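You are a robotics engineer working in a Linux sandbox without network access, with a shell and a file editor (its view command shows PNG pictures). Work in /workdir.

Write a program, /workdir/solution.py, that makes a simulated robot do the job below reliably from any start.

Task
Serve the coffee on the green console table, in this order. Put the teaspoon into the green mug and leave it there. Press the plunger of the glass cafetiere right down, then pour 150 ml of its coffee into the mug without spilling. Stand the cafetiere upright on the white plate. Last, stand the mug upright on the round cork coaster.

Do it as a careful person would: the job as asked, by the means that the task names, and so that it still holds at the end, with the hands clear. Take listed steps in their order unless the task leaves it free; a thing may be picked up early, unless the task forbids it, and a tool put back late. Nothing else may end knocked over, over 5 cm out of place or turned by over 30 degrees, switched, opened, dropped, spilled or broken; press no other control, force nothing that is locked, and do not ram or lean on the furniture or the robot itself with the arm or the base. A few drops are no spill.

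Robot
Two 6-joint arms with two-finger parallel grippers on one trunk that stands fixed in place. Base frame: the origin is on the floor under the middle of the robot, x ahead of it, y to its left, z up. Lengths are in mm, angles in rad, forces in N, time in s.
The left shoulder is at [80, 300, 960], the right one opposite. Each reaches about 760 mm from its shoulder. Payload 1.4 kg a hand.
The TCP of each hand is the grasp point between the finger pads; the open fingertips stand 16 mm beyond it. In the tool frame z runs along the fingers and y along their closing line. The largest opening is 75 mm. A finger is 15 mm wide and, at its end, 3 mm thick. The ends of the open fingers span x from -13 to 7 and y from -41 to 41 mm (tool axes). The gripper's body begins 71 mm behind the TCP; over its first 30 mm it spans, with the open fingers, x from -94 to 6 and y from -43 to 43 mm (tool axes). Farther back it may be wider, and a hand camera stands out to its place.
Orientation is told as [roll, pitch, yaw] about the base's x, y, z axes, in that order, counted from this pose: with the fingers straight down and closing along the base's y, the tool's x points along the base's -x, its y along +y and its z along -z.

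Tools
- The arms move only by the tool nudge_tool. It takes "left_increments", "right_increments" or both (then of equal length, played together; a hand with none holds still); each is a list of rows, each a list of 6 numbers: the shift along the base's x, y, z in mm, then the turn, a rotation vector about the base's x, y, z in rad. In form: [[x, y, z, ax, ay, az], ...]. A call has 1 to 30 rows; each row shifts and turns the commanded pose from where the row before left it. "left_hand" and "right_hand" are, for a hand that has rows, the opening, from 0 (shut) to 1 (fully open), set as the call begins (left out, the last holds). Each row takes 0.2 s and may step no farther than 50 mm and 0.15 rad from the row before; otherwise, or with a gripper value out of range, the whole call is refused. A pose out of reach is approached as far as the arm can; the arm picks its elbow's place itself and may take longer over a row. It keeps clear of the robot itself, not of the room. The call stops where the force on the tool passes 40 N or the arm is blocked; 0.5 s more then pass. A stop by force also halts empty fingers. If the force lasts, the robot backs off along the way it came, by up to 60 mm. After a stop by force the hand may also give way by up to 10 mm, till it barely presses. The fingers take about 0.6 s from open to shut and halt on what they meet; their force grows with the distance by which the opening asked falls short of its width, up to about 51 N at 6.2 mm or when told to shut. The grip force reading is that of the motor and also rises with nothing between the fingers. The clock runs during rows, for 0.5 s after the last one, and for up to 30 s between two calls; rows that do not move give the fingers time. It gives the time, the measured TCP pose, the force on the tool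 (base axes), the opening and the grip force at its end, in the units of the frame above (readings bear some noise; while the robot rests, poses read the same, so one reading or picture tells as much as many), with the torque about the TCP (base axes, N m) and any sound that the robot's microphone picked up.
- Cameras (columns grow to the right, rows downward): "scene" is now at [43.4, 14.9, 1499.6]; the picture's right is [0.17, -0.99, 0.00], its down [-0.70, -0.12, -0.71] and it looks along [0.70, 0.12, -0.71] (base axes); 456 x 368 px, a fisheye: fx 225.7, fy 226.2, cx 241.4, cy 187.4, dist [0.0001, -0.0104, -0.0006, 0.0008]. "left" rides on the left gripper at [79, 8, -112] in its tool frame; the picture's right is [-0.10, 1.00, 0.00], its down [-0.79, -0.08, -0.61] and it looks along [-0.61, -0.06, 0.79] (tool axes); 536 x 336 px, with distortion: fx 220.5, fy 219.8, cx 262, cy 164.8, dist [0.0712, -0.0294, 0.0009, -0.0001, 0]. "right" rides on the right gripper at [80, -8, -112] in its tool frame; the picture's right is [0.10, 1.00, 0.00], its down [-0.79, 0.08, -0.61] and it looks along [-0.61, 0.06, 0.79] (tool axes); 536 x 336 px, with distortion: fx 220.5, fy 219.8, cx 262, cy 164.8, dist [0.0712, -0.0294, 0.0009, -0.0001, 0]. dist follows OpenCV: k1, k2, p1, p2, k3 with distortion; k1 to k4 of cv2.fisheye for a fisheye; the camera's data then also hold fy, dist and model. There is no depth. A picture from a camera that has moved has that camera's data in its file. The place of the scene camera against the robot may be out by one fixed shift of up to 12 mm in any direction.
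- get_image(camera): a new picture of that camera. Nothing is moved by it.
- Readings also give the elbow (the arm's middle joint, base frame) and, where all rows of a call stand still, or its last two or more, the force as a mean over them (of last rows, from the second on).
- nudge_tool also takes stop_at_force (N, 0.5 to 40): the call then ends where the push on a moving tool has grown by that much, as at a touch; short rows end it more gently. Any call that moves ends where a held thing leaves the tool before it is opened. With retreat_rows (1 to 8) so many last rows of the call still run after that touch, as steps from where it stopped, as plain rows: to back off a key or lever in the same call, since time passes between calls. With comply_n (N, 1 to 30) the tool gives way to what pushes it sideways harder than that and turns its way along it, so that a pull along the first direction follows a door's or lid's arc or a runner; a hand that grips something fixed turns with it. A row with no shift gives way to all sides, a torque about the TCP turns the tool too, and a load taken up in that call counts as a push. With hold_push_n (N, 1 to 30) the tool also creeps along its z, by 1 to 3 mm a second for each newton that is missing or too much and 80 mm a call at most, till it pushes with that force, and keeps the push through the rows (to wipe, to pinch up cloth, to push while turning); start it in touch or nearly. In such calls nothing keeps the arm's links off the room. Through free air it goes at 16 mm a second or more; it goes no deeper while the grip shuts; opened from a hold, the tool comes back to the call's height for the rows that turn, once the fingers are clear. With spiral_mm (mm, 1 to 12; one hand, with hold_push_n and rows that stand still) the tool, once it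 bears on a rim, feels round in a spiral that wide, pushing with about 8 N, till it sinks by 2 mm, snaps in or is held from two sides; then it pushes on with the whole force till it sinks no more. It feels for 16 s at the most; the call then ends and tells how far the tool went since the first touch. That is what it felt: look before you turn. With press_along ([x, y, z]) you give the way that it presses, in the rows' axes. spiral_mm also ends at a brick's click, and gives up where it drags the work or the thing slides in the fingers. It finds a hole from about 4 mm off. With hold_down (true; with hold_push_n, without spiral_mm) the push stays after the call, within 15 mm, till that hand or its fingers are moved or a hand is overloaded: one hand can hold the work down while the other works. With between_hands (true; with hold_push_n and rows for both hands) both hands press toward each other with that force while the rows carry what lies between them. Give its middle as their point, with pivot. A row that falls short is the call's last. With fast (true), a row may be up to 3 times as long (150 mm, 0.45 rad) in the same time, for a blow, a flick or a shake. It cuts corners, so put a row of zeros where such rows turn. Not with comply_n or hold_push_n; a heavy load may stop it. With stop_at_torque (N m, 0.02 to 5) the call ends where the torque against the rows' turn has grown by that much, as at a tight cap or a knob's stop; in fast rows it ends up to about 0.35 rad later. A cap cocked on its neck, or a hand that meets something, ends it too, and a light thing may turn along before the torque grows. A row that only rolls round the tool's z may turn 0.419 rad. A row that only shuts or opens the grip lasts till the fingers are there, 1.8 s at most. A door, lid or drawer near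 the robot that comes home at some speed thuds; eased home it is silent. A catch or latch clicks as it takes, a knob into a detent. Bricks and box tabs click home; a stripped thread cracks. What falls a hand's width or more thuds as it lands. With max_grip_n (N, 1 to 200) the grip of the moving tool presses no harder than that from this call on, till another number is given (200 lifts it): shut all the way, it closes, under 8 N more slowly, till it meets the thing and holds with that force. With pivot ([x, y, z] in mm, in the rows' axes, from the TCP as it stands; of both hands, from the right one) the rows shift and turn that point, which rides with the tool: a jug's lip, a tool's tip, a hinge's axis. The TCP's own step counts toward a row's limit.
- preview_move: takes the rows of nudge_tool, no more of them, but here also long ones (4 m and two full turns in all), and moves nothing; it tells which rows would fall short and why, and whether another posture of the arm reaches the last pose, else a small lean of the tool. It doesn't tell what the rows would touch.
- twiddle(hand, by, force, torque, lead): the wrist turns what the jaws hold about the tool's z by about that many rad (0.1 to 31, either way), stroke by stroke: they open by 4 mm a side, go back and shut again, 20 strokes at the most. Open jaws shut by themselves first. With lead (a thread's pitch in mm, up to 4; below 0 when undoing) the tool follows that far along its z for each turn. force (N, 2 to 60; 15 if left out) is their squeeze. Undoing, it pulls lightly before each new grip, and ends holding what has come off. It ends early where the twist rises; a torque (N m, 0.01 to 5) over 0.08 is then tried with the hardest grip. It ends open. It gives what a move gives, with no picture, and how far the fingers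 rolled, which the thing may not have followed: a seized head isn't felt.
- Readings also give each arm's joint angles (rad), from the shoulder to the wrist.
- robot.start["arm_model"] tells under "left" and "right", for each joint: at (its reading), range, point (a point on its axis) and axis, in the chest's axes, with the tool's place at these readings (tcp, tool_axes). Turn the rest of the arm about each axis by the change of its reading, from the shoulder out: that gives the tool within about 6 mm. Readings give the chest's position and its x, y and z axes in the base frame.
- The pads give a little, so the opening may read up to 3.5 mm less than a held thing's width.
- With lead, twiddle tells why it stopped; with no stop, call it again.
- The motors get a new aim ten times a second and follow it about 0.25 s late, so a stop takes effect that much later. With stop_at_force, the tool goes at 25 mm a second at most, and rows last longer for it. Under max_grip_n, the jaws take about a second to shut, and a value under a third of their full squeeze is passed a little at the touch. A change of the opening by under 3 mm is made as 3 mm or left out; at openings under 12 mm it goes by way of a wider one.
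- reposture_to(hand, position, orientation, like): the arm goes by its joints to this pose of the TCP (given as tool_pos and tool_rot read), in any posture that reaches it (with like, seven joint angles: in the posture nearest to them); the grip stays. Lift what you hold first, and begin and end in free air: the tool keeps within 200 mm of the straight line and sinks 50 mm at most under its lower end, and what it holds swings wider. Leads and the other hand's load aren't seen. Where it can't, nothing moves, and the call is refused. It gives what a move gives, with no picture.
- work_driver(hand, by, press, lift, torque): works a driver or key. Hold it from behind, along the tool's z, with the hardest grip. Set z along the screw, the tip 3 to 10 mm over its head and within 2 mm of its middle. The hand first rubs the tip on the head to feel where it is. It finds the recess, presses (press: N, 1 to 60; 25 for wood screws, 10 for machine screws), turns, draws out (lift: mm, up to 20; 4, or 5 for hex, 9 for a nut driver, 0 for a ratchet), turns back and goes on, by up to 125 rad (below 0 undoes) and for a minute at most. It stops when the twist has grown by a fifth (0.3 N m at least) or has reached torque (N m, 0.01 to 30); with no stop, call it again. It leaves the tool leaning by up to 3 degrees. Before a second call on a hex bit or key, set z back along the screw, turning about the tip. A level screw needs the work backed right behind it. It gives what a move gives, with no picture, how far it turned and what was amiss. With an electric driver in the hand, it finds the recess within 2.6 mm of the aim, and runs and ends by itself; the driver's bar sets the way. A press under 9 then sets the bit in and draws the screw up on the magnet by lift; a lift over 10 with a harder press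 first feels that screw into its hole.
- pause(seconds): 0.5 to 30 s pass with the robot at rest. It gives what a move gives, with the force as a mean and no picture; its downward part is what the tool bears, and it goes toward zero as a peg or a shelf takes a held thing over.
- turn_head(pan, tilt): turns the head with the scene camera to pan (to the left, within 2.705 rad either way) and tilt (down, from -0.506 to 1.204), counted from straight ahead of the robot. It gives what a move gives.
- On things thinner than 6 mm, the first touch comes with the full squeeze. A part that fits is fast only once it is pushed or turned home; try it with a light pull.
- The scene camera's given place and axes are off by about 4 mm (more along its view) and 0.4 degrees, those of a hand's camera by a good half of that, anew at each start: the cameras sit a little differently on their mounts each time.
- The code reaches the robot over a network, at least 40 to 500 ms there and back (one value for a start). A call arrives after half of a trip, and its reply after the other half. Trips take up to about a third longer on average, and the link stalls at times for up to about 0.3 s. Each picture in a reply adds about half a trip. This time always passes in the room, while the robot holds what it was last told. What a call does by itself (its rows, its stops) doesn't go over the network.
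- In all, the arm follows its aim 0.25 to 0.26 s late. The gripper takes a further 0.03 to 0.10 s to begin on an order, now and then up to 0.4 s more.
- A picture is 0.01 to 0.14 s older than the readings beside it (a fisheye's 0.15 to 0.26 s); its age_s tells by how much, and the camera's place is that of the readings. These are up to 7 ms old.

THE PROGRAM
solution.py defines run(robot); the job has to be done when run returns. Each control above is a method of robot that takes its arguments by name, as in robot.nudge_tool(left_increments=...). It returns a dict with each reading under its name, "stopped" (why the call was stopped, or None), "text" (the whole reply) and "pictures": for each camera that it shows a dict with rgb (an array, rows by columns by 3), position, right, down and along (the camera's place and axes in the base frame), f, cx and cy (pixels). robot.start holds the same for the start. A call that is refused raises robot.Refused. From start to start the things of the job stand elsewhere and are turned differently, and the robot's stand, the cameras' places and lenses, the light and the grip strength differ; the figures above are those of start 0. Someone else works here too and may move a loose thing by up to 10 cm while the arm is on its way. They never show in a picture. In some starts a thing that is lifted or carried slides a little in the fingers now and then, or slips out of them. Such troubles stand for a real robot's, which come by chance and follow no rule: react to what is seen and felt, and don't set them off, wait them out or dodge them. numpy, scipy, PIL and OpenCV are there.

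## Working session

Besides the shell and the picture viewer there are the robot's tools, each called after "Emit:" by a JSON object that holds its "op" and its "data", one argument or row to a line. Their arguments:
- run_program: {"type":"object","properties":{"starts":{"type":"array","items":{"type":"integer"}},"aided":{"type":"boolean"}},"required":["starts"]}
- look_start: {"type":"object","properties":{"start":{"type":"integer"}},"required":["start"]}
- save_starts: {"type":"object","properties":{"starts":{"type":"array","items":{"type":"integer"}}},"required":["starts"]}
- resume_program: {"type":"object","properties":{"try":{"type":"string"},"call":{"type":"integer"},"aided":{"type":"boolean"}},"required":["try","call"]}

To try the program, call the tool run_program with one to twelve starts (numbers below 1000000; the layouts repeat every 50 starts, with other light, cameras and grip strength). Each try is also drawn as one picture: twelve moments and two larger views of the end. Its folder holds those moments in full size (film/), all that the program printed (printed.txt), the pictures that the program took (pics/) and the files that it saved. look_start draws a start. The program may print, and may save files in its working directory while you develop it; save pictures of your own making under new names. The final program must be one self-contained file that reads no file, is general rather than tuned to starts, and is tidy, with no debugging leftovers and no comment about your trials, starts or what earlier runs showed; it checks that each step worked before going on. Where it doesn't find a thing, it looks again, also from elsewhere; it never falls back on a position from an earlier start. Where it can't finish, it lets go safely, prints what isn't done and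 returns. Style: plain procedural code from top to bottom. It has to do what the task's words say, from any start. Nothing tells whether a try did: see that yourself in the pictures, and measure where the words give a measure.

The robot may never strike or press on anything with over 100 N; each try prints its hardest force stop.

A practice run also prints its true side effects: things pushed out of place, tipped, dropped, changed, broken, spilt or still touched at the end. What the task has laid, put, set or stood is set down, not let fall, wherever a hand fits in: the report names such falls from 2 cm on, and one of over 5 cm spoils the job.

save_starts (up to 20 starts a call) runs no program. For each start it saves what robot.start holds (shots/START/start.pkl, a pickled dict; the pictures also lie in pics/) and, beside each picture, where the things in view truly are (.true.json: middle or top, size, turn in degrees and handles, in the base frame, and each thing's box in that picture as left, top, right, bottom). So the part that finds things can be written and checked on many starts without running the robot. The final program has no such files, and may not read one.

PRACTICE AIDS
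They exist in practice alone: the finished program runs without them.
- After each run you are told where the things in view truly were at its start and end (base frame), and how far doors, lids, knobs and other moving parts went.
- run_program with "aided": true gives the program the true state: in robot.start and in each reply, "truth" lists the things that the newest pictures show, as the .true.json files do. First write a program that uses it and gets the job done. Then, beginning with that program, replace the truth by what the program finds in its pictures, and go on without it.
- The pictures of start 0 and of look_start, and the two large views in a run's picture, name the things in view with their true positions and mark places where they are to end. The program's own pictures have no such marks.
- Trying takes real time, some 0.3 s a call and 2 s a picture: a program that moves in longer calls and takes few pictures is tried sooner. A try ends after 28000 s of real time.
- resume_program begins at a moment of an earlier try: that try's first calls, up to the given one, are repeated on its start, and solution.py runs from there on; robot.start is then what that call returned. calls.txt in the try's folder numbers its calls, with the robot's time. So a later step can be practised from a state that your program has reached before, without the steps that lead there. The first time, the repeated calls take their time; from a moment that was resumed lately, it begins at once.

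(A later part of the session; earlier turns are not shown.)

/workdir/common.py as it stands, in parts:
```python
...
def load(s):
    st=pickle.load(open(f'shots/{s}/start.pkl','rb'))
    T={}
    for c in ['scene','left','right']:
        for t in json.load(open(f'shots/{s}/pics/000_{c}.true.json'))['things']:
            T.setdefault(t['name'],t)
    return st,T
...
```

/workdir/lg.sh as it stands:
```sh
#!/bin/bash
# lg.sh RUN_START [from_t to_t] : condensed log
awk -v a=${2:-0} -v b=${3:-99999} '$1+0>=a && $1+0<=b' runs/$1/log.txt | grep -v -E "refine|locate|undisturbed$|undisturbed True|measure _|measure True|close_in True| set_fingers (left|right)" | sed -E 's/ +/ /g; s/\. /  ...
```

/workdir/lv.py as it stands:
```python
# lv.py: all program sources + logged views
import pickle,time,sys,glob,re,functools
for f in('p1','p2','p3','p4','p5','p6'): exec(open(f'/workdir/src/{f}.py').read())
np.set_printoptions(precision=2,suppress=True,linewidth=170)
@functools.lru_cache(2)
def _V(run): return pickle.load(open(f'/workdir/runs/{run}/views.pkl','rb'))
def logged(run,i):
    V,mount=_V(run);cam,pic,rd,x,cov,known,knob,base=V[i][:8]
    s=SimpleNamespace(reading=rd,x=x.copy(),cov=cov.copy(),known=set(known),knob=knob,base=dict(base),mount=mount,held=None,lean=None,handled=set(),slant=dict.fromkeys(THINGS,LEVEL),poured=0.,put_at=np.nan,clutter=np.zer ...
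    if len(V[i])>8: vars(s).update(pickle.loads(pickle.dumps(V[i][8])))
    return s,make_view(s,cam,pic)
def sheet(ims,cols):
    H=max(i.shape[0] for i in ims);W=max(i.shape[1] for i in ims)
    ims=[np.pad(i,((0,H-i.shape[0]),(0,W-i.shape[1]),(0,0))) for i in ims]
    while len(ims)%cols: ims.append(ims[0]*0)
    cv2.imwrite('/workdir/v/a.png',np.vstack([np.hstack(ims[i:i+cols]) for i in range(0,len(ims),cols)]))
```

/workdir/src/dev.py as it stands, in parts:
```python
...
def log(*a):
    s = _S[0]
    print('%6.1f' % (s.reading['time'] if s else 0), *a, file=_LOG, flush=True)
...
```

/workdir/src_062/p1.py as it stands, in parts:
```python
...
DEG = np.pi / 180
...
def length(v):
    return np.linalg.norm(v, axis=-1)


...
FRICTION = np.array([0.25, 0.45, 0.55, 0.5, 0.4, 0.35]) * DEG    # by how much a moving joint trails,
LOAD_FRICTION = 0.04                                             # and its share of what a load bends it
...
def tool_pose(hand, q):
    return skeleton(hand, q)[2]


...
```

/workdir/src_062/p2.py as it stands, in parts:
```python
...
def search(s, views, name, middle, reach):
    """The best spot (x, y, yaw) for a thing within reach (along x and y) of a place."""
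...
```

View /workdir/v/a.png

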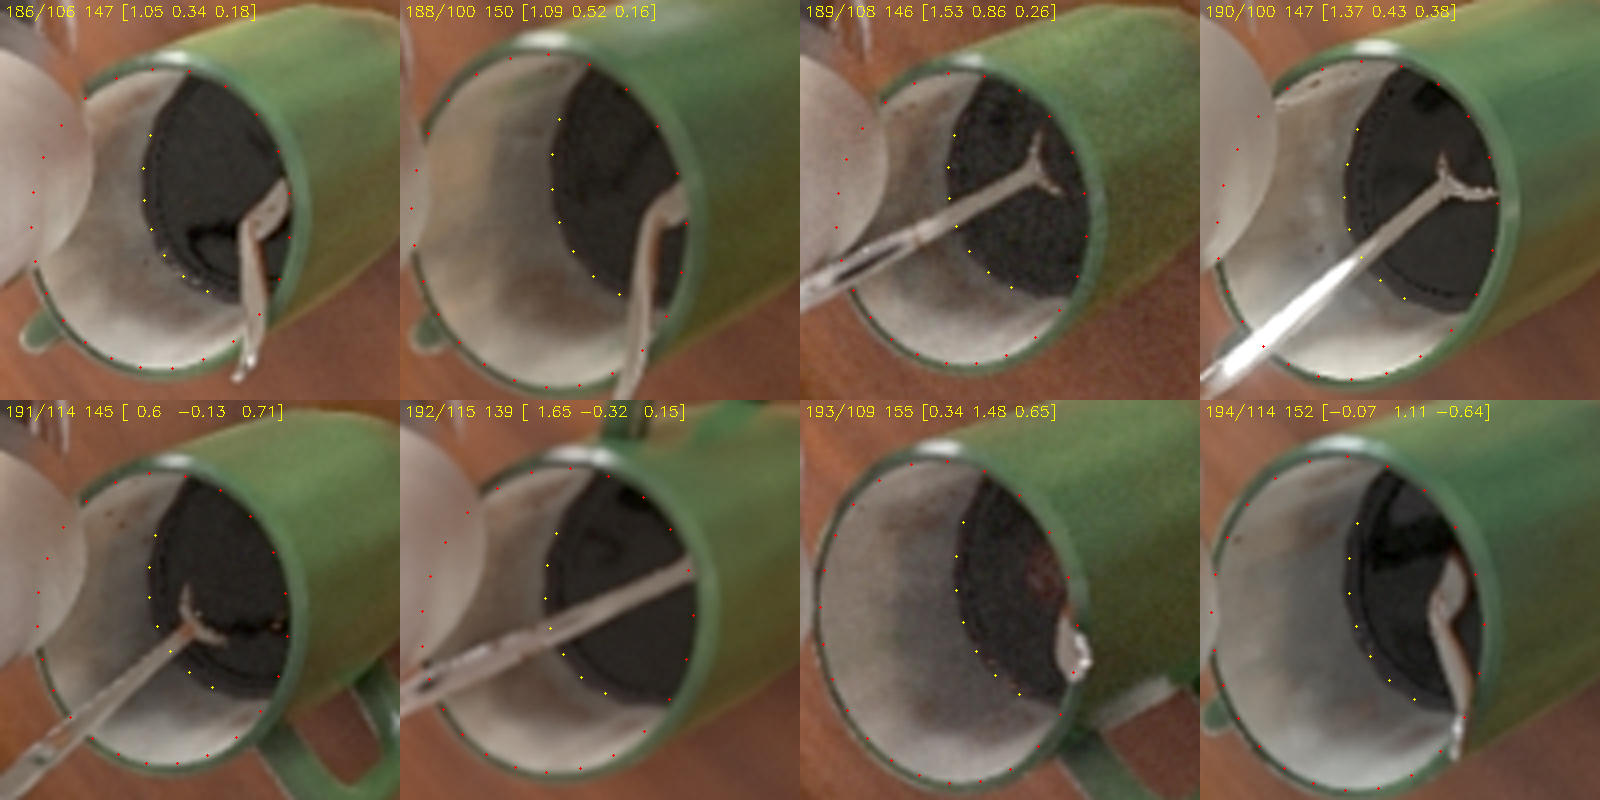

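```bash
cd /workdir; W=175 ./lg.sh 063_start190 335 480 | grep -v "sits_firmly right\|pic " | head -90
```

```text
 335.7  r 4 <[482 4 1137] h-12 p8 r-66> err [-1.1 2.7 -3.3] [-0.3 0.1 0.5] lag 47 F [-2.7,-5.1,-9.4] gap 12.7 53.9 w7.6 
 335.7 LIKE 0.98 [0 0]
 335.7 -> sits_firmly True
 335.7 part mug [0.9 0.5 0.4] 0.46
 335.7 ML 132 tilt 67.1
 335.7 part knob [0.1 -3 -0.7] 0.47
 335.7 part knob [-0.5 -2.8 -0.1] 0.47
 339.1  r 4 <[482 4 1138] h-12 p8 r-66> err [-1.1 2.5 -2.9] [-0.2 0.3 0.5] lag 46 F [-3.3,-5.0,-8.6] gap 12.7 53.9 w7.6 
 339.1 LIKE 0.97 [0 0]
 339.1 -> sits_firmly True
 339.1 part mug [1.2 0.5 0.3] 0.46
 339.1 ML 141 tilt 67.1
 339.1 part knob [-0.5 -2.4 0.4] 0.47
 339.1 part knob [-0.5 -2.4 0.4] 0.47
 342.5  r 4 <[482 4 1138] h-12 p8 r-66> err [-0.8 3.4 -3.4] [-0.1 0.3 0.5] lag 46 F [-6.0,-11.6,-12.6] gap 12.7 53.5 w7.5 
 342.5 LIKE 0.98 [0 0]
 342.5 -> sits_firmly True
 342.5 part mug [0.9 0.5 0.5] 0.46
 342.5 ML 142 tilt 67.1
 342.5 part knob [-0.1 -2.9 0.2] 0.48
 342.5 part knob [-0.3 -2.8 0.5] 0.48
 345.9  r 4 <[482 4 1138] h-12 p8 r-66> err [-0.6 3.3 -3.3] [-0 0.2 0.4] lag 46 F [0.5,0.6,-6.7] gap 12.7 54.1 w7.5 
 345.9 LIKE 0.97 [0 0]
 345.9 -> sits_firmly True
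 345.9 part mug [0.9 0.4 0.5] 0.45
 345.9 ML 144 tilt 67.2
 345.9 part knob [0.1 -2.9 -0.7] 0.48
 345.9 part knob [-0.5 -2.7 -0.2] 0.48
 345.9 -> pour_on 1.17
 349.1  r 4 <[484 -15 1111] h-9 p11 r-53> err [0.8 2.9 -10] [-0.4 1 0.5] lag 55 F [4.0,7.0,-5.4] gap 12.7 53.5 w7.5 
 352.5 LIKE 0.68 [0 0]
 352.5 -> sits_firmly True
 352.5 part mug [1.4 0.4 0.4] 0.44
 352.5 ML 152 tilt 53.6
 352.5 part knob [-3.6 -0.7 -1.9] 0.56
 352.5 part knob [-3.1 -0.9 -2.3] 0.56
 352.5 -> fill_mug 0.93
 357.2  r 11 <[418 -44 1010] h-34 p18 r2> err [-2.8 -0.6 -3.4] [-0.2 0.8 0.1] lag 46 F [-1.3,-8.2,-10.6] gap 12.7 53.9 w7.4 
 357.2 LIKE 0.65 [0 0]
 357.2 -> sits_firmly True
 357.2 stand_on right plate _
 360.2  r 4 <[462 -85 1026] h-9 p18 r2> err [-0.8 1.8 -8.4] [-0.8 0.7 0.7] lag 77 F [3.8,6.3,-6.2] gap 12.7 53.7 w7.4 
 360.2 LIKE 0.54 [0 0]
 360.2 -> sits_firmly True
 363.9  r 4 <[525 -109 1026] h25 p18 r2> err [-9.9 -7 -30] [-3.8 4.5 -0] lag 0 F [0.2,0.8,-1.0] gap 12.7 53.5 w7.4 stopped in row 8 (right hand): the arm was blocked; the comm
 363.9 release right
 363.9 set_down right [470 -38.8 -1.1]
 367.1  r 10 <[519 -121 990] h24 p18 r-0> err [8.7 5.5 12.7] [2.1 -2.6 0.4] lag 22 F [5.8,2.5,1.3] gap 12.7 53.8 w0.0 
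 367.1 let_go right 41.00 [10.3 -0 -96.5]
 368.3  r 1 <[519 -121 990] h24 p18 r-0> err [6.8 4.3 13] [1.7 -2.7 0.3] lag 19 F [6.8,1.7,0.2] gap 12.7 54.3 w0.0 
 370.0 -> set_fingers 40.70
 372.4  r 7 <[433 -160 1010] h24 p18 r-0> err [6.6 7.4 23.2] [3 -3.9 0.7] lag 30 F [3.9,2.1,0.7] gap 40.7 0.0 w0.0 
 372.4 -> pour_coffee True
 372.4 travel left <[310 410 1100] h-25 p38 r0> gap=0
 376.9  l 16 <[310 410 1100] h-25 p38 r-0> err [-3.2 -0.8 -3.2] [-1.8 -1.3 -1.2] lag 3 F [1.3,3.3,4.1] gap 0.0 36.9 w0.0 
 376.9 travel right <[310 -410 1100] h25 p38 r-0> gap=0
 382.9  r 24 <[310 -410 1100] h25 p38 r0> err [7.1 7 23.2] [3.7 -3.5 0.1] lag 24 F [0.2,3.4,-3.8] gap 0.0 34.6 w0.0 
 382.9 AT coaster [627.7 345.7 -1.8] mug [452.8 162 1.9] plate [501.3 -165.5 -2.1] pot [487.4 -40.4 -57.1] knob 209.0 lean 13 ml 152
 382.9 SNAP 6 calls 209
 382.9 pot_onto_plate
 382.9 take_pot
 382.9 close_in right pot <[95 3 72] h90 p27 r0> _ 41.00
 382.9 travel right <[462 -170 1004] h33 p27 r0> 41.00
 394.9  r 20 <[462 -170 1004] h33 p27 r-0> err [7.3 6.4 22.6] [4 -3.1 -0.1] lag 30 F [-0.5,-2.5,3.5] gap 41.3 0.1 w0.0 
 399.7  r 4 <[504 -143 988] h33 p27 r0> err [8 8 23] [3.8 -3 0.3] lag 22 F [-6.1,-2.7,-2.1] gap 41.3 0.0 w0.0 
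 403.7  r 1 <[504 -143 988] h33 p27 r0> err [3.3 2.8 11.2] [1.5 -1.5 0.1] lag 35 F [2.9,0.2,0.2] gap 41.3 0.0 w0.0 
 404.9  r 1 <[504 -143 988] h33 p27 r0> err [-1.2 0.8 2.3] [0.7 -0.3 0.1] lag 33 F [2.8,0.8,2.9] gap 41.3 0.0 w0.0 
 406.1  r 1 <[504 -143 988] h33 p27 r0> err [-0.7 0.1 -0.9] [0.1 0.2 0.1] lag 25 F [-3.6,-1.0,-0.8] gap 41.3 0.0 w0.0 
 408.0  r 5 <[540 -119 984] h32 p27 r-0> err [-1.7 -2.7 -1] [-0.2 -0.1 -0.1] lag 25 F [-5.8,-2.0,-0.1] gap 41.3 0.0 w0.0 
 409.8 -> set_fingers 12.50
 409.8 -> take_pot True
 409.8 stand_on right plate _
 412.5  r 5 <[540 -119 1026] h33 p27 r2> err [4.1 -0.4 -10.5] [-0.2 0.7 -0.4] lag 55 F [1.6,0.9,-9.6] gap 12.6 53.8 w7.2 
 412.5 LIKE 0.57 [-5 1]
 412.5 -> sits_firmly True
 415.0  r 4 <[555 -141 1026] h42 p27 r2> err [3.3 -0 -6.2] [1 1 -0.7] lag 33 F [-6.0,-0.5,-9.8] gap 12.6 54.3 w7.2 
 415.0 LIKE 0.76 [0 0]
 415.0 -> sits_firmly True
 417.4  r 4 <[567 -162 1026] h51 p27 r2> err [4 1.2 -2.3] [1.8 1.4 -0.6] lag 23 F [-5.6,0.4,-9.0] gap 12.6 54.3 w7.2 
 417.4 LIKE 0.80 [0 0]
 417.4 -> sits_firmly True
 419.9  r 4 <[571 -202 1026] h51 p27 r2> err [3.7 1.5 -2.5] [2.3 1.4 -0.6] lag 21 F [-4.0,0.9,-8.9] gap 12.6 53.9 w7.2 
 419.9 LIKE 0.87 [0 0]
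 419.9 -> sits_firmly True
 422.0  r 2 <[572 -221 1026] h51 p27 r2> err [2.8 1.9 -3.1] [2.4 1.4 -0.8] lag 20 F [-4.6,1.3,-5.9] gap 12.6 53.5 w7.2 
 422.0 LIKE 0.92 [0 0]
 422.0 -> sits_firmly True
 424.0  r 1 <[572 -221 1026] h51 p27 r2> err [0.7 1.5 -3.6] [0.6 1.1 0.2] lag 27 F [-6.9,1.4,-11.1] gap 12.6 54.2 w6.7 
 425.3  r 1 <[572 -221 1026] h51 p27 r2> err [1.8 2 -2.6] [0.2 0.2 0.6] lag 27 F [8.7,-2.3,-5.2] gap 12.6 54.1 w7.3 
 426.5  r 1 <[572 -221 1026] h51 p27 r2> err [0.6 -1.4 -1.9] [0.5 0.6 -0.5] lag 28 F [2.0,0.9,-8.8] gap 12.6 54.1 w7.6 
```

```bash
cd /workdir; grep -n "blocked" runs/063_start190/log.txt | cut -c1-420; sed -n 60,180p src/p1.py
```

```text
580: 363.9     . r 4 <[ 525. -109. 1026.] h25 p18 r2> err [ -9.9  -7.  -30. ] [-3.8  4.5 -0. ] lag 0 F [0.2, 0.8, -1.0] gap 12.7 53.5 w7.4 stopped in row 8 (right hand): the arm was blocked; the commanded pose is now the measured one 


def turn_between(a, b):
    return Rotation.from_matrix(b @ a.T).as_rotvec()


def yawed(points, angle):
    """Points turned about the vertical; the angles broadcast against them."""
    c, s = np.cos(angle), np.sin(angle)
    x, y, z = np.moveaxis(points, -1, 0)
    return np.stack(np.broadcast_arrays(c * x - s * y, s * x + c * y, z), -1)


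def aim(heading, pitch, roll=0.0):
    """Tool axes for fingers that point along a bearing, pitched down from level; unrolled, the camera is below."""
    return spin(UP * heading) @ spin(EY * (np.pi / 2 + pitch)) @ spin(UP * roll)


def compose(a, b):
    return a[0] + a[1] @ b[0], a[1] @ b[1]


def inverse(a):
    return -a[0] @ a[1], a[1].T


def shifted(pose, shift):
    return pose[0] + shift, pose[1]


def between_poses(a, b, share):
    return a[0] + (b[0] - a[0]) * share, spin(turn_between(a[1], b[1]) * share) @ a[1]


def line(a, b, step=30.0, turn=0.12):
    """Poses on the straight way from a (left out) to b."""
    n = int(max(1, np.ceil(length(b[0] - a[0]) / step), np.ceil(length(turn_between(a[1], b[1])) / turn)))
    return [between_poses(a, b, share) for share in np.arange(1, n + 1) / n]


# ---------------------------------------------------------------- the arms

UPPER_ARM, FOREARM, WRIST_LINK, ELBOW_BEND = 264.0, 252.3, 74.0, 0.2401
WRIST_TO_TCP = np.array([44.0, 0.0, 166.3])
JOINT_LOW = np.array([-1.7, -1.4, 0.75, -1.5, -1.5, -2.0])
JOINT_HIGH = np.array([1.7, 1.6, 2.9, 1.5, 1.5, 2.0])
LEEWAY = np.array([0.1, 0.1, 0.35, 0.03, 0.03, 0.05])         # of the commands beyond that range
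STIFFNESS = np.array([80.0, 80.0, 80.0, 10.0, 10.0, 10.0])      # N m per rad
FRICTION = np.array([0.25, 0.45, 0.55, 0.5, 0.4, 0.35]) * DEG    # by how much a moving joint trails,
LOAD_FRICTION = 0.04                                             # and its share of what a load bends it


def shoulder(hand):
    return np.array([60.0, 300.0 * SIDE[hand], 960.0])


def skeleton(hand, q):
    """A point on each joint's axis, the axes, and the tool pose."""
    ahead, across = toward(q[0]), toward(q[0] + np.pi / 2)
    slopes = np.array([q[1], q[1] + q[2] - ELBOW_BEND, q[1] + q[2] + q[3]])
    links = np.outer(np.sin(slopes), ahead) + np.outer(np.cos(slopes), UP)
    points = shoulder(hand) + np.cumsum([0 * UP, 20 * ahead, UPPER_ARM * links[0], FOREARM * links[1],
                                         WRIST_LINK * links[2], 0 * UP], 0)
    wrist = spin(UP * q[0]) @ spin(EY * slopes[2])
    tool = wrist @ spin(EX * q[4]) @ spin(UP * q[5])
    axes = np.array([UP, across, across, across, wrist[:, 0], tool[:, 2]])
    return points, axes, (points[5] + tool @ WRIST_TO_TCP, tool)


def tool_pose(hand, q):
    return skeleton(hand, q)[2]


def joints_for(hand, pose):
    """Joint angles for a tool pose; out of reach, the elbow comes out straight, which is beyond its range."""
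    wrist = pose[0] - pose[1] @ WRIST_TO_TCP - shoulder(hand)
    swing = bearing(wrist)
    m = spin(-UP * swing) @ pose[1]
    slope = np.arctan2(m[0, 2], m[2, 2]) % (2 * np.pi)
    out = np.hypot(wrist[0], wrist[1]) - 20 - WRIST_LINK * np.sin(slope)
    up = wrist[2] - WRIST_LINK * np.cos(slope)
    bend = np.arccos(np.clip((out ** 2 + up ** 2 - UPPER_ARM ** 2 - FOREARM ** 2) / (2 * UPPER_ARM * FOREARM), -1, 1))
    lift = np.arctan2(out, up) - np.arctan2(FOREARM * np.sin(bend), UPPER_ARM + FOREARM * np.cos(bend))
    return np.array([swing, lift, bend + ELBOW_BEND, slope - lift - bend - ELBOW_BEND,
                     -np.arcsin(np.clip(m[1, 2], -1, 1)), np.arctan2(m[1, 0], m[1, 1])])


def joint_margin(q):
    return min(np.min(q - JOINT_LOW), np.min(JOINT_HIGH - q))


def read_pose(reading, hand):
    rotation = Rotation.from_euler("xyz", reading[hand + "_tool_rot"]).as_matrix() @ np.diag([-1.0, 1.0, -1.0])
    return np.array(reading[hand + "_tool_pos"], float), rotation


def sag(hand, q, weight, centre):
    """How far the command must lead each joint to bear a weight (N) at a point of the tool frame."""
    points, axes, (tcp, tool) = skeleton(hand, q)
    return weight * np.cross(axes, tcp + tool @ centre - points)[:, 2] / 1000 / STIFFNESS


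def hand_balls(gap):
    """Balls (x, y, z, radius) in the tool frame that cover the fingers, the gripper and its camera."""
    finger = [(1, 2, 11, 5), (-1, 4, -2, 8), (-5, 7, -18, 12), (-8, 12, -38, 15), (-12, 16, -56, 19),
              (-28, 7, -22, 10), (-44, 10, -42, 15), (-50, 14, -58, 18), (-78, 10, -60, 15)]
    fingers = [(x, side * (gap / 2 + y), z, r) for side in (-1, 1) for x, y, z, r in finger]
    body = [(x, y, -86, 22) for x in (-14, -44, -74) for y in (-28, 0, 28)]
    return np.array(fingers + body + [(-44, 0, -125, 34), (20, 0, -125, 14), (50, 0, -125, 12), (84, 0, -124, 19)])


def arm_balls(hand, q, gap):
    """Balls (x, y, z, radius) in the base frame that cover an arm, from the fingertips to the shoulder."""
    points, axes, (tcp, tool) = skeleton(hand, q)
    balls = hand_balls(gap)
    balls[:, :3] = tcp + balls[:, :3] @ tool.T
    slope = q[1] + q[2] + np.pi / 2
    crook = points[2] - 60 * (toward(q[0]) * np.sin(slope) + UP * np.cos(slope))
    links = [(points[4] - 60 * axes[4], points[4], 3, 40), (points[4], points[3], 3, 42),
             (points[3], crook, 7, 42), (crook, points[2], 2, 55), (points[2], points[1], 6, 45)]
    return np.vstack([balls] + [np.c_[np.linspace(a, b, n), np.full(n, r)] for a, b, n, r in links])
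```

```bash
cd /workdir; grep -H -E "\. r .* w[5-9]\.[0-9]" runs/05[1-5]*/log.txt runs/06[23]*/log.txt | awk '{for(i=1;i<=NF;i++) if($i=="lag" && ($(i+1)>=76 || $0~/blocked/)) print}' | sed -E 's/ +/ /g; s/runs.//; s/.log.txt//; s/F \[.*gap/gap/' | cut -c1-170; awk '$0 ~ /^ *(20[0-9]) /' runs/063_start190/calls.txt | cut -c1-200 | head; head -3 runs/063_start190/calls.txt | cut -c1-200
```

```text
051_start148: 275.5 . r 6 <[ 511. -235. 1026.] h6 p18 r2> err [ 0.4 -2. -4.3] [-0.1 0.6 -0.2] lag 82 gap 11.6 51.8 w7.2 
051_start149: 342.1 . r 7 <[ 523. -179. 1026.] h19 p18 r2> err [-0.2 -2.4 -4.3] [-0.8 0.4 -0.2] lag 83 gap 11.3 55.0 w7.4 
051_start156: 238.9 . r 6 <[ 535. -211. 1026.] h10 p18 r2> err [-1. -2.6 -5. ] [-0.5 0.6 -0. ] lag 86 gap 11.3 52.5 w7.1 
051_start168: 303.6 . r 7 <[ 539. -187. 1026.] h20 p18 r2> err [-3.1 -4.4 -8.3] [-0.9 1.6 -0.7] lag 76 gap 11.5 51.2 w7.2 
051_start187: 220.6 . r 7 <[ 542. -171. 1026.] h20 p18 r2> err [-0.6 -2.3 -5.8] [-0.1 1.1 -0.1] lag 76 gap 11.2 52.0 w7.2 
052_start151: 260.0 . r 6 <[ 543. -259. 1026.] h6 p18 r2> err [-0.9 -2.8 -5.6] [-0.3 0.6 -0.3] lag 82 gap 11.7 52.7 w7.1 
052_start153: 218.7 . r 19 <[ 444. -128. 1010.] h-34 p18 r2> err [-0.7 0.9 -9.7] [-0.7 1.2 0.1] lag 79 gap 11.5 57.0 w8.7 
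052_start154: 315.0 . r 4 <[ 498. -113. 1026.] h-8 p18 r2> err [ 2.2 0. -5.6] [-0.8 0.8 0.1] lag 82 gap 11.2 57.6 w7.3 
053_start159: 197.4 . r 19 <[ 449. -138. 1010.] h-34 p18 r2> err [-1.7 0.3 -9.1] [-0.1 1.3 0.4] lag 77 gap 11.5 56.5 w8.7 
053_start162: 343.0 . r 6 <[ 547. -226. 1026.] h10 p18 r2> err [-2.4 -3.7 -4.6] [-0.3 0.7 -0.1] lag 85 gap 11.6 58.2 w7.2 
053_start165: 174.9 . r 19 <[ 465. -151. 1010.] h-34 p18 r2> err [-2.2 -0.8 -9.2] [-0.6 1.6 0.1] lag 82 gap 11.5 58.9 w8.7 
053_start165: 231.2 . r 4 <[ 496. -192. 1026.] h-9 p18 r2> err [-10.2 -6.7 -27.2] [-3.8 5.9 0.3] lag 0 gap 11.7 58.9 w7.2 stopped in row 7 (right hand): the arm was block
055_start170: 338.2 . r 4 <[ 494. -144. 1026.] h-8 p18 r2> err [-1. 0.4 -4.2] [-0.4 0.8 0.5] lag 80 gap 12.1 50.9 w7.2 
055_start170: 340.4 . r 3 <[ 545. -170. 1026.] h19 p18 r2> err [-0.5 -0.9 -1. ] [-0. 0.4 -0.1] lag 78 gap 12.1 50.7 w7.2 
055_start172: 337.9 . r 4 <[ 538. -198. 1026.] h19 p18 r2> err [-1.7 -1.7 -5.3] [-0.3 1.1 -0.1] lag 76 gap 10.9 59.1 w7.6 
062_start179: 339.9 . r 10 <[ 539. -149. 1026.] h13 p27 r2> err [-3.7 -2.1 -0.6] [-0.6 1.3 0.2] lag 83 gap 12.5 51.1 w7.3 
062_start179: 379.5 . r 5 <[ 557. -162. 1026.] h21 p27 r2> err [-2.4 0.1 -5. ] [-0.2 1.7 -0.2] lag 81 gap 12.5 50.5 w7.3 
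062_start180: 323.6 . r 10 <[ 553. -177. 1026.] h15 p27 r2> err [-1.4 -2.4 -2.4] [-0.2 0.4 0.1] lag 81 gap 12.5 53.0 w7.2 
062_start180: 358.9 . r 5 <[ 564. -188. 1026.] h23 p27 r2> err [-1.9 -1.9 -7.5] [ 0.1 1.7 -0.1] lag 80 gap 12.5 53.2 w7.2 
062_start181: 376.2 . r 5 <[ 572. -189. 1026.] h31 p27 r2> err [ -2.2 -0.2 -12.3] [ 0.2 1.9 -0.2] lag 79 gap 12.5 60.4 w7.2 
062_start184: 363.9 . r 7 <[ 563. -183. 1026.] h20 p18 r2> err [-0.5 -3.8 -7.7] [-0.5 0.9 -0.3] lag 76 gap 11.3 54.8 w7.2 
063_start190: 258.6 . r 4 <[ 456. -49. 1066.] h-17 p9 r-24> err [ 2. 3.4 -11.4] [-0.8 1.2 0.6] lag 78 gap 12.7 53.9 w8.7 
063_start190: 360.2 . r 4 <[ 462. -85. 1026.] h-9 p18 r2> err [-0.8 1.8 -8.4] [-0.8 0.7 0.7] lag 77 gap 12.7 53.7 w7.4 
063_start190: 363.9 . r 4 <[ 525. -109. 1026.] h25 p18 r2> err [ -9.9 -7. -30. ] [-3.8 4.5 -0. ] lag 0 gap 12.7 53.5 w7.4 stopped in row 8 (right hand): the arm was block
063_start191: 420.4 . r 6 <[ 514. -202. 1026.] h10 p18 r2> err [-2. -3.2 -7. ] [-0.3 1.4 -0.2] lag 86 gap 11.5 52.2 w7.2 
063_start192: 348.5 . r 5 <[ 472. -210. 1026.] h0 p18 r2> err [-0.9 -0.9 -4.9] [-0.1 0.7 0.3] lag 80 gap 11.2 50.7 w7.2 
200 363.9 s nudge_tool
201 367.1 s nudge_tool
202 368.3 s nudge_tool
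203 370.0 s nudge_tool
204 372.4 s nudge_tool
205 376.9 s nudge_tool
206 382.9 s nudge_tool
207 383.3 s get_image
208 384.0 s get_image
209 384.7 s get_image
1 1.8 s nudge_tool
2 3.8 s nudge_tool
3 4.2 s get_image
```

```bash
cd /workdir; cat > t65.py <<'E'
from lv import *
rows=[]
for d in sorted(glob.glob('runs/05[1-5]*')+glob.glob('runs/06[23]*')):
    L=[l for l in open(d+'/log.txt') if re.match(r'\s*[\d.]+\s+\. [lr] ',l)]
    M=pickle.load(open(d+'/moves.pkl','rb'))
    if len(L)!=len(M): print('skip',d);continue
    for l,m in zip(L,M):
        hand,n,q,qt,way,trim,lead,w,held,gap,t=m
        if held!='pot' or w<5: continue
        lag=float(re.search(r'lag (\d+)',l)[1]);blocked='blocked' in l
        tp=lambda q: tool_pose(hand,q)[0]
        g=length(tp(q+lead)-tp(q))
        full=length(tp(q+trim+lead+(FRICTION+LOAD_FRICTION*abs(lead))*way)-tp(q))
        rows.append((d[5:],t,g,full,lag,blocked,w,n,lead/DEG,trim/DEG,way,(qt-q)/DEG))
for r in sorted(rows,key=lambda r:-max(r[4],99*r[5]))[:26]: print('%s %.0f give %.0f full %.0f lag %.0f %s w%.1f n%d'%r[:8],r[8].round(0),r[9].round(1),r[10].astype(int),r[11].round(1))
g=np.array([r[2:5] for r in rows if not r[5] and r[2]>55]);print(len(g),np.percentile(g[:,2]-g[:,0],[5,50,90,99,100]),np.percentile(g[:,2]-g[:,1],[5,50,90,99,100]))
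E
python t65.py
```

```text
Traceback (most recent call last):
  File "/workdir/t65.py", line 4, in <module>
    L=[l for l in open(d+'/log.txt') if re.match(r'\s*[\d.]+\s+\. [lr] ',l)]
                  ~~~~^^^^^^^^^^^^^^
FileNotFoundError: [Errno 2] No such file or directory: 'runs/054_start158/log.txt'
```

```bash
cd /workdir; sed -i "s/runs\/05\[1-5\]\*/runs\/05[1235]*/" t65.py; python t65.py
```

```text
053_start165 231 give 74 full 74 lag 0 True w7.2 n4 [  0.  -2.  -2. -10.  -0.   4.] [0. 0. 0. 0. 0. 0.] [0 0 0 0 0 0] [-0.1  1.2  0.6  4.5  0.1 -1.4]
063_start190 364 give 75 full 75 lag 0 True w7.4 n4 [ 0. -2. -2. -8. -1.  4.] [0. 0. 0. 0. 0. 0.] [0 0 0 0 0 0] [ 0.1  0.8  1.3  3.5  0.8 -1.8]
051_start156 239 give 73 full 81 lag 86 False w7.1 n6 [ 0. -2. -2. -8. -1.  4.] [-0.1  0.2 -0.4 -0.1 -0.1 -0.5] [-1  1 -1 -1 -1 -1] [-0.3  0.2  0.4  0.  -0.1 -0.5]
063_start191 420 give 73 full 78 lag 86 False w7.2 n6 [ 0. -2. -2. -9. -1.  4.] [0. 0. 0. 0. 0. 0.] [-1  1 -1 -1 -1 -1] [-0.4  0.2  0.2  1.  -0.2 -0. ]
053_start162 343 give 73 full 80 lag 85 False w7.2 n6 [ 0. -2. -2. -8. -1.  4.] [-0.4  0.  -0.2  0.  -0.7 -0.2] [-1  1 -1 -1 -1 -1] [-0.5 -0.2  0.6  0.2 -0.3 -0.3]
051_start149 342 give 72 full 78 lag 83 False w7.4 n7 [ 0. -2. -2. -8. -1.  4.] [ 0.   0.2 -0.4  0.  -0.  -0.4] [-1  1 -1 -1 -1 -1] [-0.1  0.2  0.2  0.3  0.4 -0.6]
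062_start179 340 give 75 full 81 lag 83 False w7.3 n10 [ 0. -3. -2. -8. -2.  3.] [ 0.  -0.3  0.3 -0.4  0.   0. ] [-1  1 -1 -1 -1 -1] [-0.2 -0.3 -0.6  2.3 -0.3 -0.3]
051_start148 276 give 72 full 78 lag 82 False w7.2 n6 [ 0. -2. -2. -9. -1.  4.] [-0.1  0.6 -0.3 -0.4 -0.2 -0.1] [-1  1 -1 -1 -1 -1] [-0.3  0.5  0.   0.1 -0.1 -0. ]
052_start151 260 give 71 full 76 lag 82 False w7.1 n6 [ 0. -2. -2. -8. -1.  4.] [0. 0. 0. 0. 0. 0.] [-1  1 -1 -1 -1 -1] [-0.3  0.3  0.5 -0.1  0.1 -0.2]
052_start154 315 give 75 full 77 lag 82 False w7.3 n4 [  0.  -3.  -2. -10.   0.   4.] [-0.1  0.1 -0.1 -0.1 -0.2 -0.1] [-1 -1  1 -1 -1 -1] [-0.2  1.  -0.5  0.3 -0.1 -0.4]
053_start165 175 give 64 full 71 lag 82 False w8.7 n19 [ 0. -3. -3. -9.  4.  4.] [-0.2  0.1 -0.2  0.  -0.  -0.8] [ 1 -1 -1  1  1  1] [-0.   0.8  0.2  1.2 -0.5  0.6]
062_start179 380 give 70 full 77 lag 81 False w7.3 n5 [ 0. -3. -2. -7. -2.  3.] [0. 0. 0. 0. 0. 0.] [-1 -1 -1  1 -1  1] [ 0.1  0.4 -0.7  1.9  0.2  0.3]
062_start180 324 give 72 full 78 lag 81 False w7.2 n10 [ 0. -3. -2. -8. -2.  3.] [ 0.  -0.2  0.   0.  -0.2 -0.1] [-1  1 -1 -1 -1 -1] [-0.3 -0.1  0.4  0.2 -0.3 -0.3]
055_start170 338 give 74 full 76 lag 80 False w7.2 n4 [  0.  -2.  -2. -10.   0.   4.] [ 0.2  0.  -0.2  0.4  0.   0.1] [-1 -1  1 -1 -1 -1] [-0.   0.2  0.2  0.4 -0.5 -0.2]
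062_start180 359 give 65 full 72 lag 80 False w7.2 n5 [ 0. -2. -2. -7. -2.  3.] [0. 0. 0. 0. 0. 0.] [-1 -1 -1  1 -1  1] [-0.3  0.6 -0.2  1.2 -0.3  0.2]
063_start192 348 give 74 full 76 lag 80 False w7.2 n5 [ 0. -2. -2. -9. -1.  4.] [0. 0. 0. 0. 0. 0.] [-1 -1  1 -1 -1 -1] [-0.3  0.2  0.4  0.  -0.7 -0.1]
052_start153 219 give 60 full 68 lag 79 False w8.7 n19 [ 0. -3. -3. -8.  5.  4.] [-0.2  0.3 -0.4  0.   0.  -0.2] [ 1 -1 -1  1  1  1] [ 0.1  1.2  0.2  0.4 -0.3  0.4]
062_start181 376 give 59 full 66 lag 79 False w7.2 n5 [ 0. -2. -2. -6. -3.  3.] [0.3 0.  0.  0.  0.2 0.2] [-1 -1 -1  1 -1  1] [-0.   0.8  0.7  0.2 -0.   0.5]
055_start170 340 give 72 full 77 lag 78 False w7.2 n3 [ 0. -2. -2. -8. -1.  4.] [ 0.2  0.  -0.2  0.4  0.   0.1] [-1  1 -1 -1 -1 -1] [-0.1 -0.  -0.1  0.5 -0.   0.1]
063_start190 259 give 60 full 67 lag 78 False w8.7 n4 [ 0. -3. -3. -9.  2.  3.] [-0.   0.7 -0.2  0.  -0.3 -0.2] [-1 -1 -1 -1 -1 -1] [-0.1  1.4 -0.1  0.4 -0.8  0.4]
053_start159 197 give 61 full 67 lag 77 False w8.7 n19 [ 0. -3. -3. -8.  4.  4.] [-0.1  0.3 -0.2 -0.2 -0.2 -0. ] [ 1 -1 -1  1  1  1] [-0.   0.5  0.7  0.1 -0.9  0.3]
063_start190 360 give 70 full 68 lag 77 False w7.4 n4 [ 0. -3. -2. -9.  1.  4.] [-0.   0.6 -0.2  0.1 -0.3 -0.2] [-1 -1  1 -1 -1 -1] [ 0.2  0.7  0.7 -0.8 -0.4 -0.5]
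051_start168 304 give 69 full 67 lag 76 False w7.2 n7 [ 0. -2. -2. -8. -2.  4.] [0. 0. 0. 0. 0. 0.] [-1  1 -1  1 -1 -1] [-0.2  0.   0.4  1.4  0.7 -0.4]
051_start187 221 give 71 full 70 lag 76 False w7.2 n7 [ 0. -2. -2. -8. -1.  4.] [ 0.   0.2 -0.2 -0.2  0.  -0.1] [-1  1 -1  1 -1 -1] [-0.3  0.4 -0.   0.7 -0.3  0.1]
055_start172 338 give 72 full 70 lag 76 False w7.6 n4 [ 0. -2. -2. -8. -2.  4.] [ 0.1  0.1 -0.2  0.1  0.3 -0. ] [-1  1 -1  1 -1 -1] [-0.2  0.1  0.1  0.8  0.  -0.1]
062_start184 364 give 71 full 68 lag 76 False w7.2 n7 [ 0. -2. -2. -8. -2.  4.] [-0.1  0.6 -0.5 -0.   0.  -0.1] [-1  1 -1  1 -1 -1] [-0.4  0.4  0.4  0.2  0.  -0.4]
509 [-1.71  1.82  7.33 16.18 20.06] [-0.47  2.88  6.78 10.93 12.89]
```

```bash
cd /workdir; cat sim.py; grep -n "^def ease" -A16 src/p4.py
```

```text
# kinematic whole-program simulation with stubbed vision.  sim.py "range(50)" [chaos seed]
exec(open('/workdir/dv.py').read());exec(open('/workdir/src/p9.py').read())
import traceback,os,warnings;warnings.simplefilter('ignore')
VERB=int(os.environ.get('V',0))
class W: pass
def table_shift(T):
    for k,y in(('middle',-140),('left',176),('right',-457)):
        if k+' console drawer' in T: c=T[k+' console drawer']['centre'];return np.array([c[0]-547,c[1]-y])
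def foot_at(y):
    y=y-W.sh[1]
    return W.sh[0]+np.select([y>460,y>215,y>-235,y>-450,y>-740],[999,830,710,635,670],999)
def true_clutter():
    ys=np.arange(-660,680,40.);return np.array([(min(920,foot_at(y-18),foot_at(y+18))+35,y,35,TABLE+240,0) for y in ys])
def bare_table(s,m,r):
    P=m[:2]+np.vstack([k*r*toward(np.arange(12)*np.pi/6)[:,:2] for k in(.5,1)])
    ok=(P[:,0]>380+W.sh[0])&(P[:,0]<foot_at(P[:,1]))&(P[:,1]<460+W.sh[1])
    for n,rr in(('plate',100),('coaster',50)): ok&=length(P-W.T[n][:2])>rr
    return ok.mean()>.85
def note(*a):
    W.notes.append(' '.join(map(str,a)))
    if VERB: print(*a,flush=True)
def setr(s,hand,pose,gap=None):
    r=s.reading=dict(s.reading);r[hand+'_tool_pos']=pose[0];r[hand+'_tool_rot']=Rotation.from_matrix(pose[1]@np.diag([-1.,1,-1])).as_euler('xyz');r['stopped']=None;r[hand+'_gripper_force']=50
    if gap is not None: r[hand+'_finger_gap']=gap
def true_solids(s,ign):
    t=SimpleNamespace(known=set(W.T)-({'spoon'} if W.lean is not None or W.held=='spoon' else set()),x=s.x,knob=W.knob,lean=W.lean,clutter=true_clutter())
    return obstacles(t,ign,W.T)
def follow(s,hand,poses,weights=None,creeping=False,**o):
    arm=s.arm[hand];caller=[f.name for f in traceback.extract_stack()][::-1];trav='travel' in caller[:2]
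    if hand+'_hand' in o: setr(s,hand,read_pose(s.reading,hand),75*o[hand+'_hand'])
    near=min(('mug','pot','spoon'),key=lambda n:min(length((p[0][:2]-W.T[n][:2]+(70*toward(W.T[n][2])[:2] if n=='spoon' else 0))) for p in(poses[-1],arm.goal)))
    ign=[] if trav else [near]+(['spoon'] if 'dip_spoon' in caller else [])
    if W.held and W.hand==hand: ign.append(W.held)
    sol=true_solids(s,ign);oth=balls_now(s,other_hand(hand));who=[c for c in caller if c not in('follow','slide','haul','settle','g')][:2]
    worst=500;jm=9
    for p in poses:
        q=joints_for(hand,p);jm=min(jm,joint_margin(q));c=clearance(hand,q,sol,oth,finger_gap(s,hand),arm.balls if trav else NO_BALLS)
        if W.held in BODY and W.hand==hand:
            f=compose(p,inverse(arm.grip))
            if f[1][2,2]>.99 and 'set_down' not in caller and 'let_go' not in caller: c=min(c,room_beside(W.held,np.r_[f[0][:2],bearing(f[1][:,0])],f[0][2]-TABLE,sol)+0)
        worst=min(worst,c)
    if worst<0 or jm<-.02: note('!%s<%s %s c%.0f j%.2f'%(*who,hand[0],worst,jm))
    if trav and len(poses)>45: note('long%d'%len(poses))
    W.rows+=len(poses);arm.goal=poses[-1];arm.weight=arm.weight if weights is None else weights[-1]
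    lag=give(hand,poses[-1],(arm.weight,arm.centre)) if arm.weight>0 else 0
    if lag>78 and 'set_down' not in caller: note('lag%.0f<%s'%(lag,who[0]))
    setr(s,hand,poses[-1])
    if W.held and W.hand==hand:
        f=compose(poses[-1],W.inhand);W.T[W.held]=np.r_[f[0][:2],bearing(f[1][:,0]) if W.held=='spoon' else bearing(f[1][:,1])-np.pi/2];W.tilt=np.arccos(f[1][2,2]);W.f=f
        if W.chaos and W.slips and W.rng.random()<.12 and (W.held=='spoon' or W.tilt<.2) and 'set_down' not in caller and free(s,W.held,W.T[W.held]):
            note('SLIP',W.held);W.slips-=1;W.T[W.held]=W.T[W.held]+W.rng.normal(0,[4,4,.15]);W.held=None;setr(s,hand,poses[-1],0);return 'left'
    if trav and W.chaos and W.shoves and W.rng.random()<.12 and not(W.held=='pot' and W.ml<100):
        for _ in range(20):
            n=W.rng.choice([k for k in THINGS if k!=W.held and(k!='spoon' or W.lean is None)]);sp=W.T[n]+np.r_[W.rng.uniform(40,100)*toward(W.rng.uniform(0,7))[:2],0]
            if free(s,n,sp,15) and free(s,n,W.T[n]) and min(room_around(balls_now(s,h),np.array(cylinders(n,sp,W.knob))) for h in SIDE)>15:
                note('SHOVE',n,(sp-W.T[n])[:2].round());W.T[n]=sp;W.shoves-=1;break
def free(s,n,sp,room=0):
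    c=np.array(cylinders(n,sp));return room_beside(n,sp,0,true_solids(s,[n]))>room and (c[:,0]-c[:,2]).min()>380+W.sh[0] and (c[:,1]+c[:,2]).max()<460+W.sh[1]
def set_fingers(s,hand,gap):
    p=true_pose(s,hand);c=[f.name for f in traceback.extract_stack()]
    if gap==0:
        n='spoon' if 'pinch_spoon' in c else 'mug' if 'lift_mug' in c else 'pot'
        if length((W.T[n]-s.x[SLOT[n]])[:2])<12:
            gap={'spoon':7,'mug':7,'pot':12}[n]
            if 'take_knob' in c: gap=24;W.k0=bearing(p[1][:,2])
            else: W.held,W.hand=n,hand;W.inhand=compose(inverse(p),(np.r_[W.T[n][:2],s.base[n]],spin(UP*W.T[n][2])))
    else:
        if 'twist_pot' in c and finger_gap(s,hand)==24: W.T['pot']=W.T['pot']+[0,0,wrap(bearing(p[1][:,2])-W.k0)]
        if W.held=='spoon' and W.f[1][2,0]<-.7: W.lean=bearing(-W.f[1][:,0])-W.T['mug'][2]
        elif W.held=='spoon' and p[0][2]>TABLE+40: note('!DROP spoon')
        W.held=None
    setr(s,hand,p,gap);return gap
def see(s,n): s.x[SLOT[n]]=W.T[n]+W.rng.normal(0,[1,1,.02])*W.chaos;s.known.add(n)
def off(s,n): return length((W.T[n]-s.x[SLOT[n]])[:2])
def survey(s):
    for h in SIDE: rest(s,h)
    for h in SIDE:
        if not at_rest(s,h): note('!NOREST',h)
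    s.known=set();s.handled=set();W.surveys+=1
    for n in THINGS:
        if n!='spoon' or W.lean is None: see(s,n)
    for n in BODY: s.base[n]=floor_at(s,s.x[SLOT[n]])
    s.front=380+W.sh[0];s.clutter=true_clutter();s.views=W.views;return True
def take(s,c): return None
def undisturbed(s): return all(off(s,n)<15 for n in s.known)
def measure(s,v,n): return off(s,n)<15
def has_moved(s,n):
    if off(s,n)<15: return False
    see(s,n);return True
def mug_slid(s,h): return 0
def sits_firmly(s,b):
    if W.chaos and W.slips and W.rng.random()<.2: note("SLID");W.slips-=1;s.arm[b].slid=True;return False
    return True
def mug_in_view(s,v): return place(s,'mug')
def spoon_lean(s,v,m): return None if W.lean is None else W.lean+W.T['mug'][2]
def coffee_in_mug(s,v,m): return W.ml
def watch_pour(s): s.poured=W.ml=max(W.ml,(W.tilt/DEG-62)*18);return True
def push_home(s,hand,h,p):
    follow(s,hand,[knob_pose(s,k,h,p) for k in np.linspace(s.knob,KNOB_DOWN,8)]);W.knob=KNOB_DOWN;return 118
def knob_height(s,v): return W.knob
def traced(name,fmt=None):
    f=globals()[name]
    def g(s,*a,**k):
        t0=time.time();r=f(s,*a,**k);m=fmt(s,a,r) if fmt else name
        if m: note(m)
        if time.time()-t0>8 and name=='travel': note('slow%d'%(time.time()-t0))
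        return r
    globals()[name]=g
traced('travel',lambda s,a,r:r and '!travel '+r);traced('lay_spoon',lambda s,a,r:'relay');traced('move_mug',lambda s,a,r:'move%.1f'%a[0][0]);traced('twist_pot',lambda s,a,r:'tw%.0f'%(a[0]/DEG)+('' if r else '!'))
traced('peeping_pose',lambda s,a,r:'!nopeep' if r is None else None);traced('low_way',lambda s,a,r:'!nolow' if r is None else None);traced('plate_spot',lambda s,a,r:'!noplate' if r is None else 'pl%.0f'%(r[2]/DEG))
traced('fill_mug',lambda s,a,r:'EDGE%.0f/g%.0f,%.0f'%(pouring_spot(s,a[0])[0]-s.front,*[give('right',compose(pouring_frame(place(s,'mug'),a[0],t),POT_GRIP),POT_LOAD) for t in(0,FIRST_TILT)]));traced('draw_spoon',lambda s,a,r:'draw%d'%r);traced('best_pick',lambda s,a,r:'P%.1f'%r[0]);traced('best_relay',lambda s,a,r:'R%.1f'%r[0])
def simulate(i,seed):
    st,T=load(i);W.T=truth(T);W.sh=table_shift(T);W.lean=W.held=None;W.knob=KNOB_UP;W.ml=W.rows=W.surveys=0;W.notes=[];W.chaos=seed>0;W.rng=np.random.default_rng(seed*100+i);W.slips=2;W.shoves=1
    s0=state(st);s0.reading=dict(st,left_finger_gap=0);v=make_view(s0,'left',st['pictures']['left']);W.views=[None,v]
    rb=SimpleNamespace(start=st,pause=lambda **k:W.s.reading)
    b=begin
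    def bb(r): W.s=b(r);return W.s
    globals()['begin']=bb;t0=time.time()
    try: run(rb)
    except Exception: note('EXC',traceback.format_exc()[-500:])
    globals()['begin']=b
    ok=W.lean is not None and abs(W.ml-150)<12 and length((W.T['pot']-W.T['plate'])[:2])<20 and length((W.T['mug']-W.T['coaster'])[:2])<15
    n=[];[n.append(k) for k in W.notes if not n or n[-1]!=k]
    print('%2d'%i,'ok' if ok else 'FAIL','r%d s%d %ds'%(W.rows,W.surveys,time.time()-t0),'|'.join(n)[:400],flush=True)
if __name__=='__main__':
    for i in eval(sys.argv[1]): simulate(i,int(sys.argv[2]) if len(sys.argv)>2 else 0)
183:def ease(hand, poses, solids, gap, room=15.0, load=(0.0, UP), other=None):
184-    """1 if the arm takes all these poses with joint range and room to spare, falling to 0 where either runs out."""
185-    joints = [joints_for(hand, pose) for pose in poses]
186-    spare = min(joint_margin(q) for q in joints) / 0.2
187-    if spare > 0 and load[0]:
188-        spare = min(spare, 0.5 + min(joint_margin(q + sag(hand, q, *load)) for q in joints) / 0.1)
189-    if spare <= 0:
190-        return spare
191-    other = RESTING_ARM[other_hand(hand)] if other is None else other
192-    return min(1.0, spare, min(clearance(hand, q, solids, other, gap) for q in joints) / room)
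193-
194-
195-def close_in(s, hand, name, grip, standoffs, gap):
196-    """Come up to a grip (in the thing's frame), measuring the thing from each standoff (a shift of that grip)."""
197-    for i, shift in enumerate(standoffs):
198-        pose = compose(thing_pose(s, name), shifted(grip, shift))
199-        stopped = slide(s, hand, pose, 15) if i else travel(s, hand, pose, gap)
```

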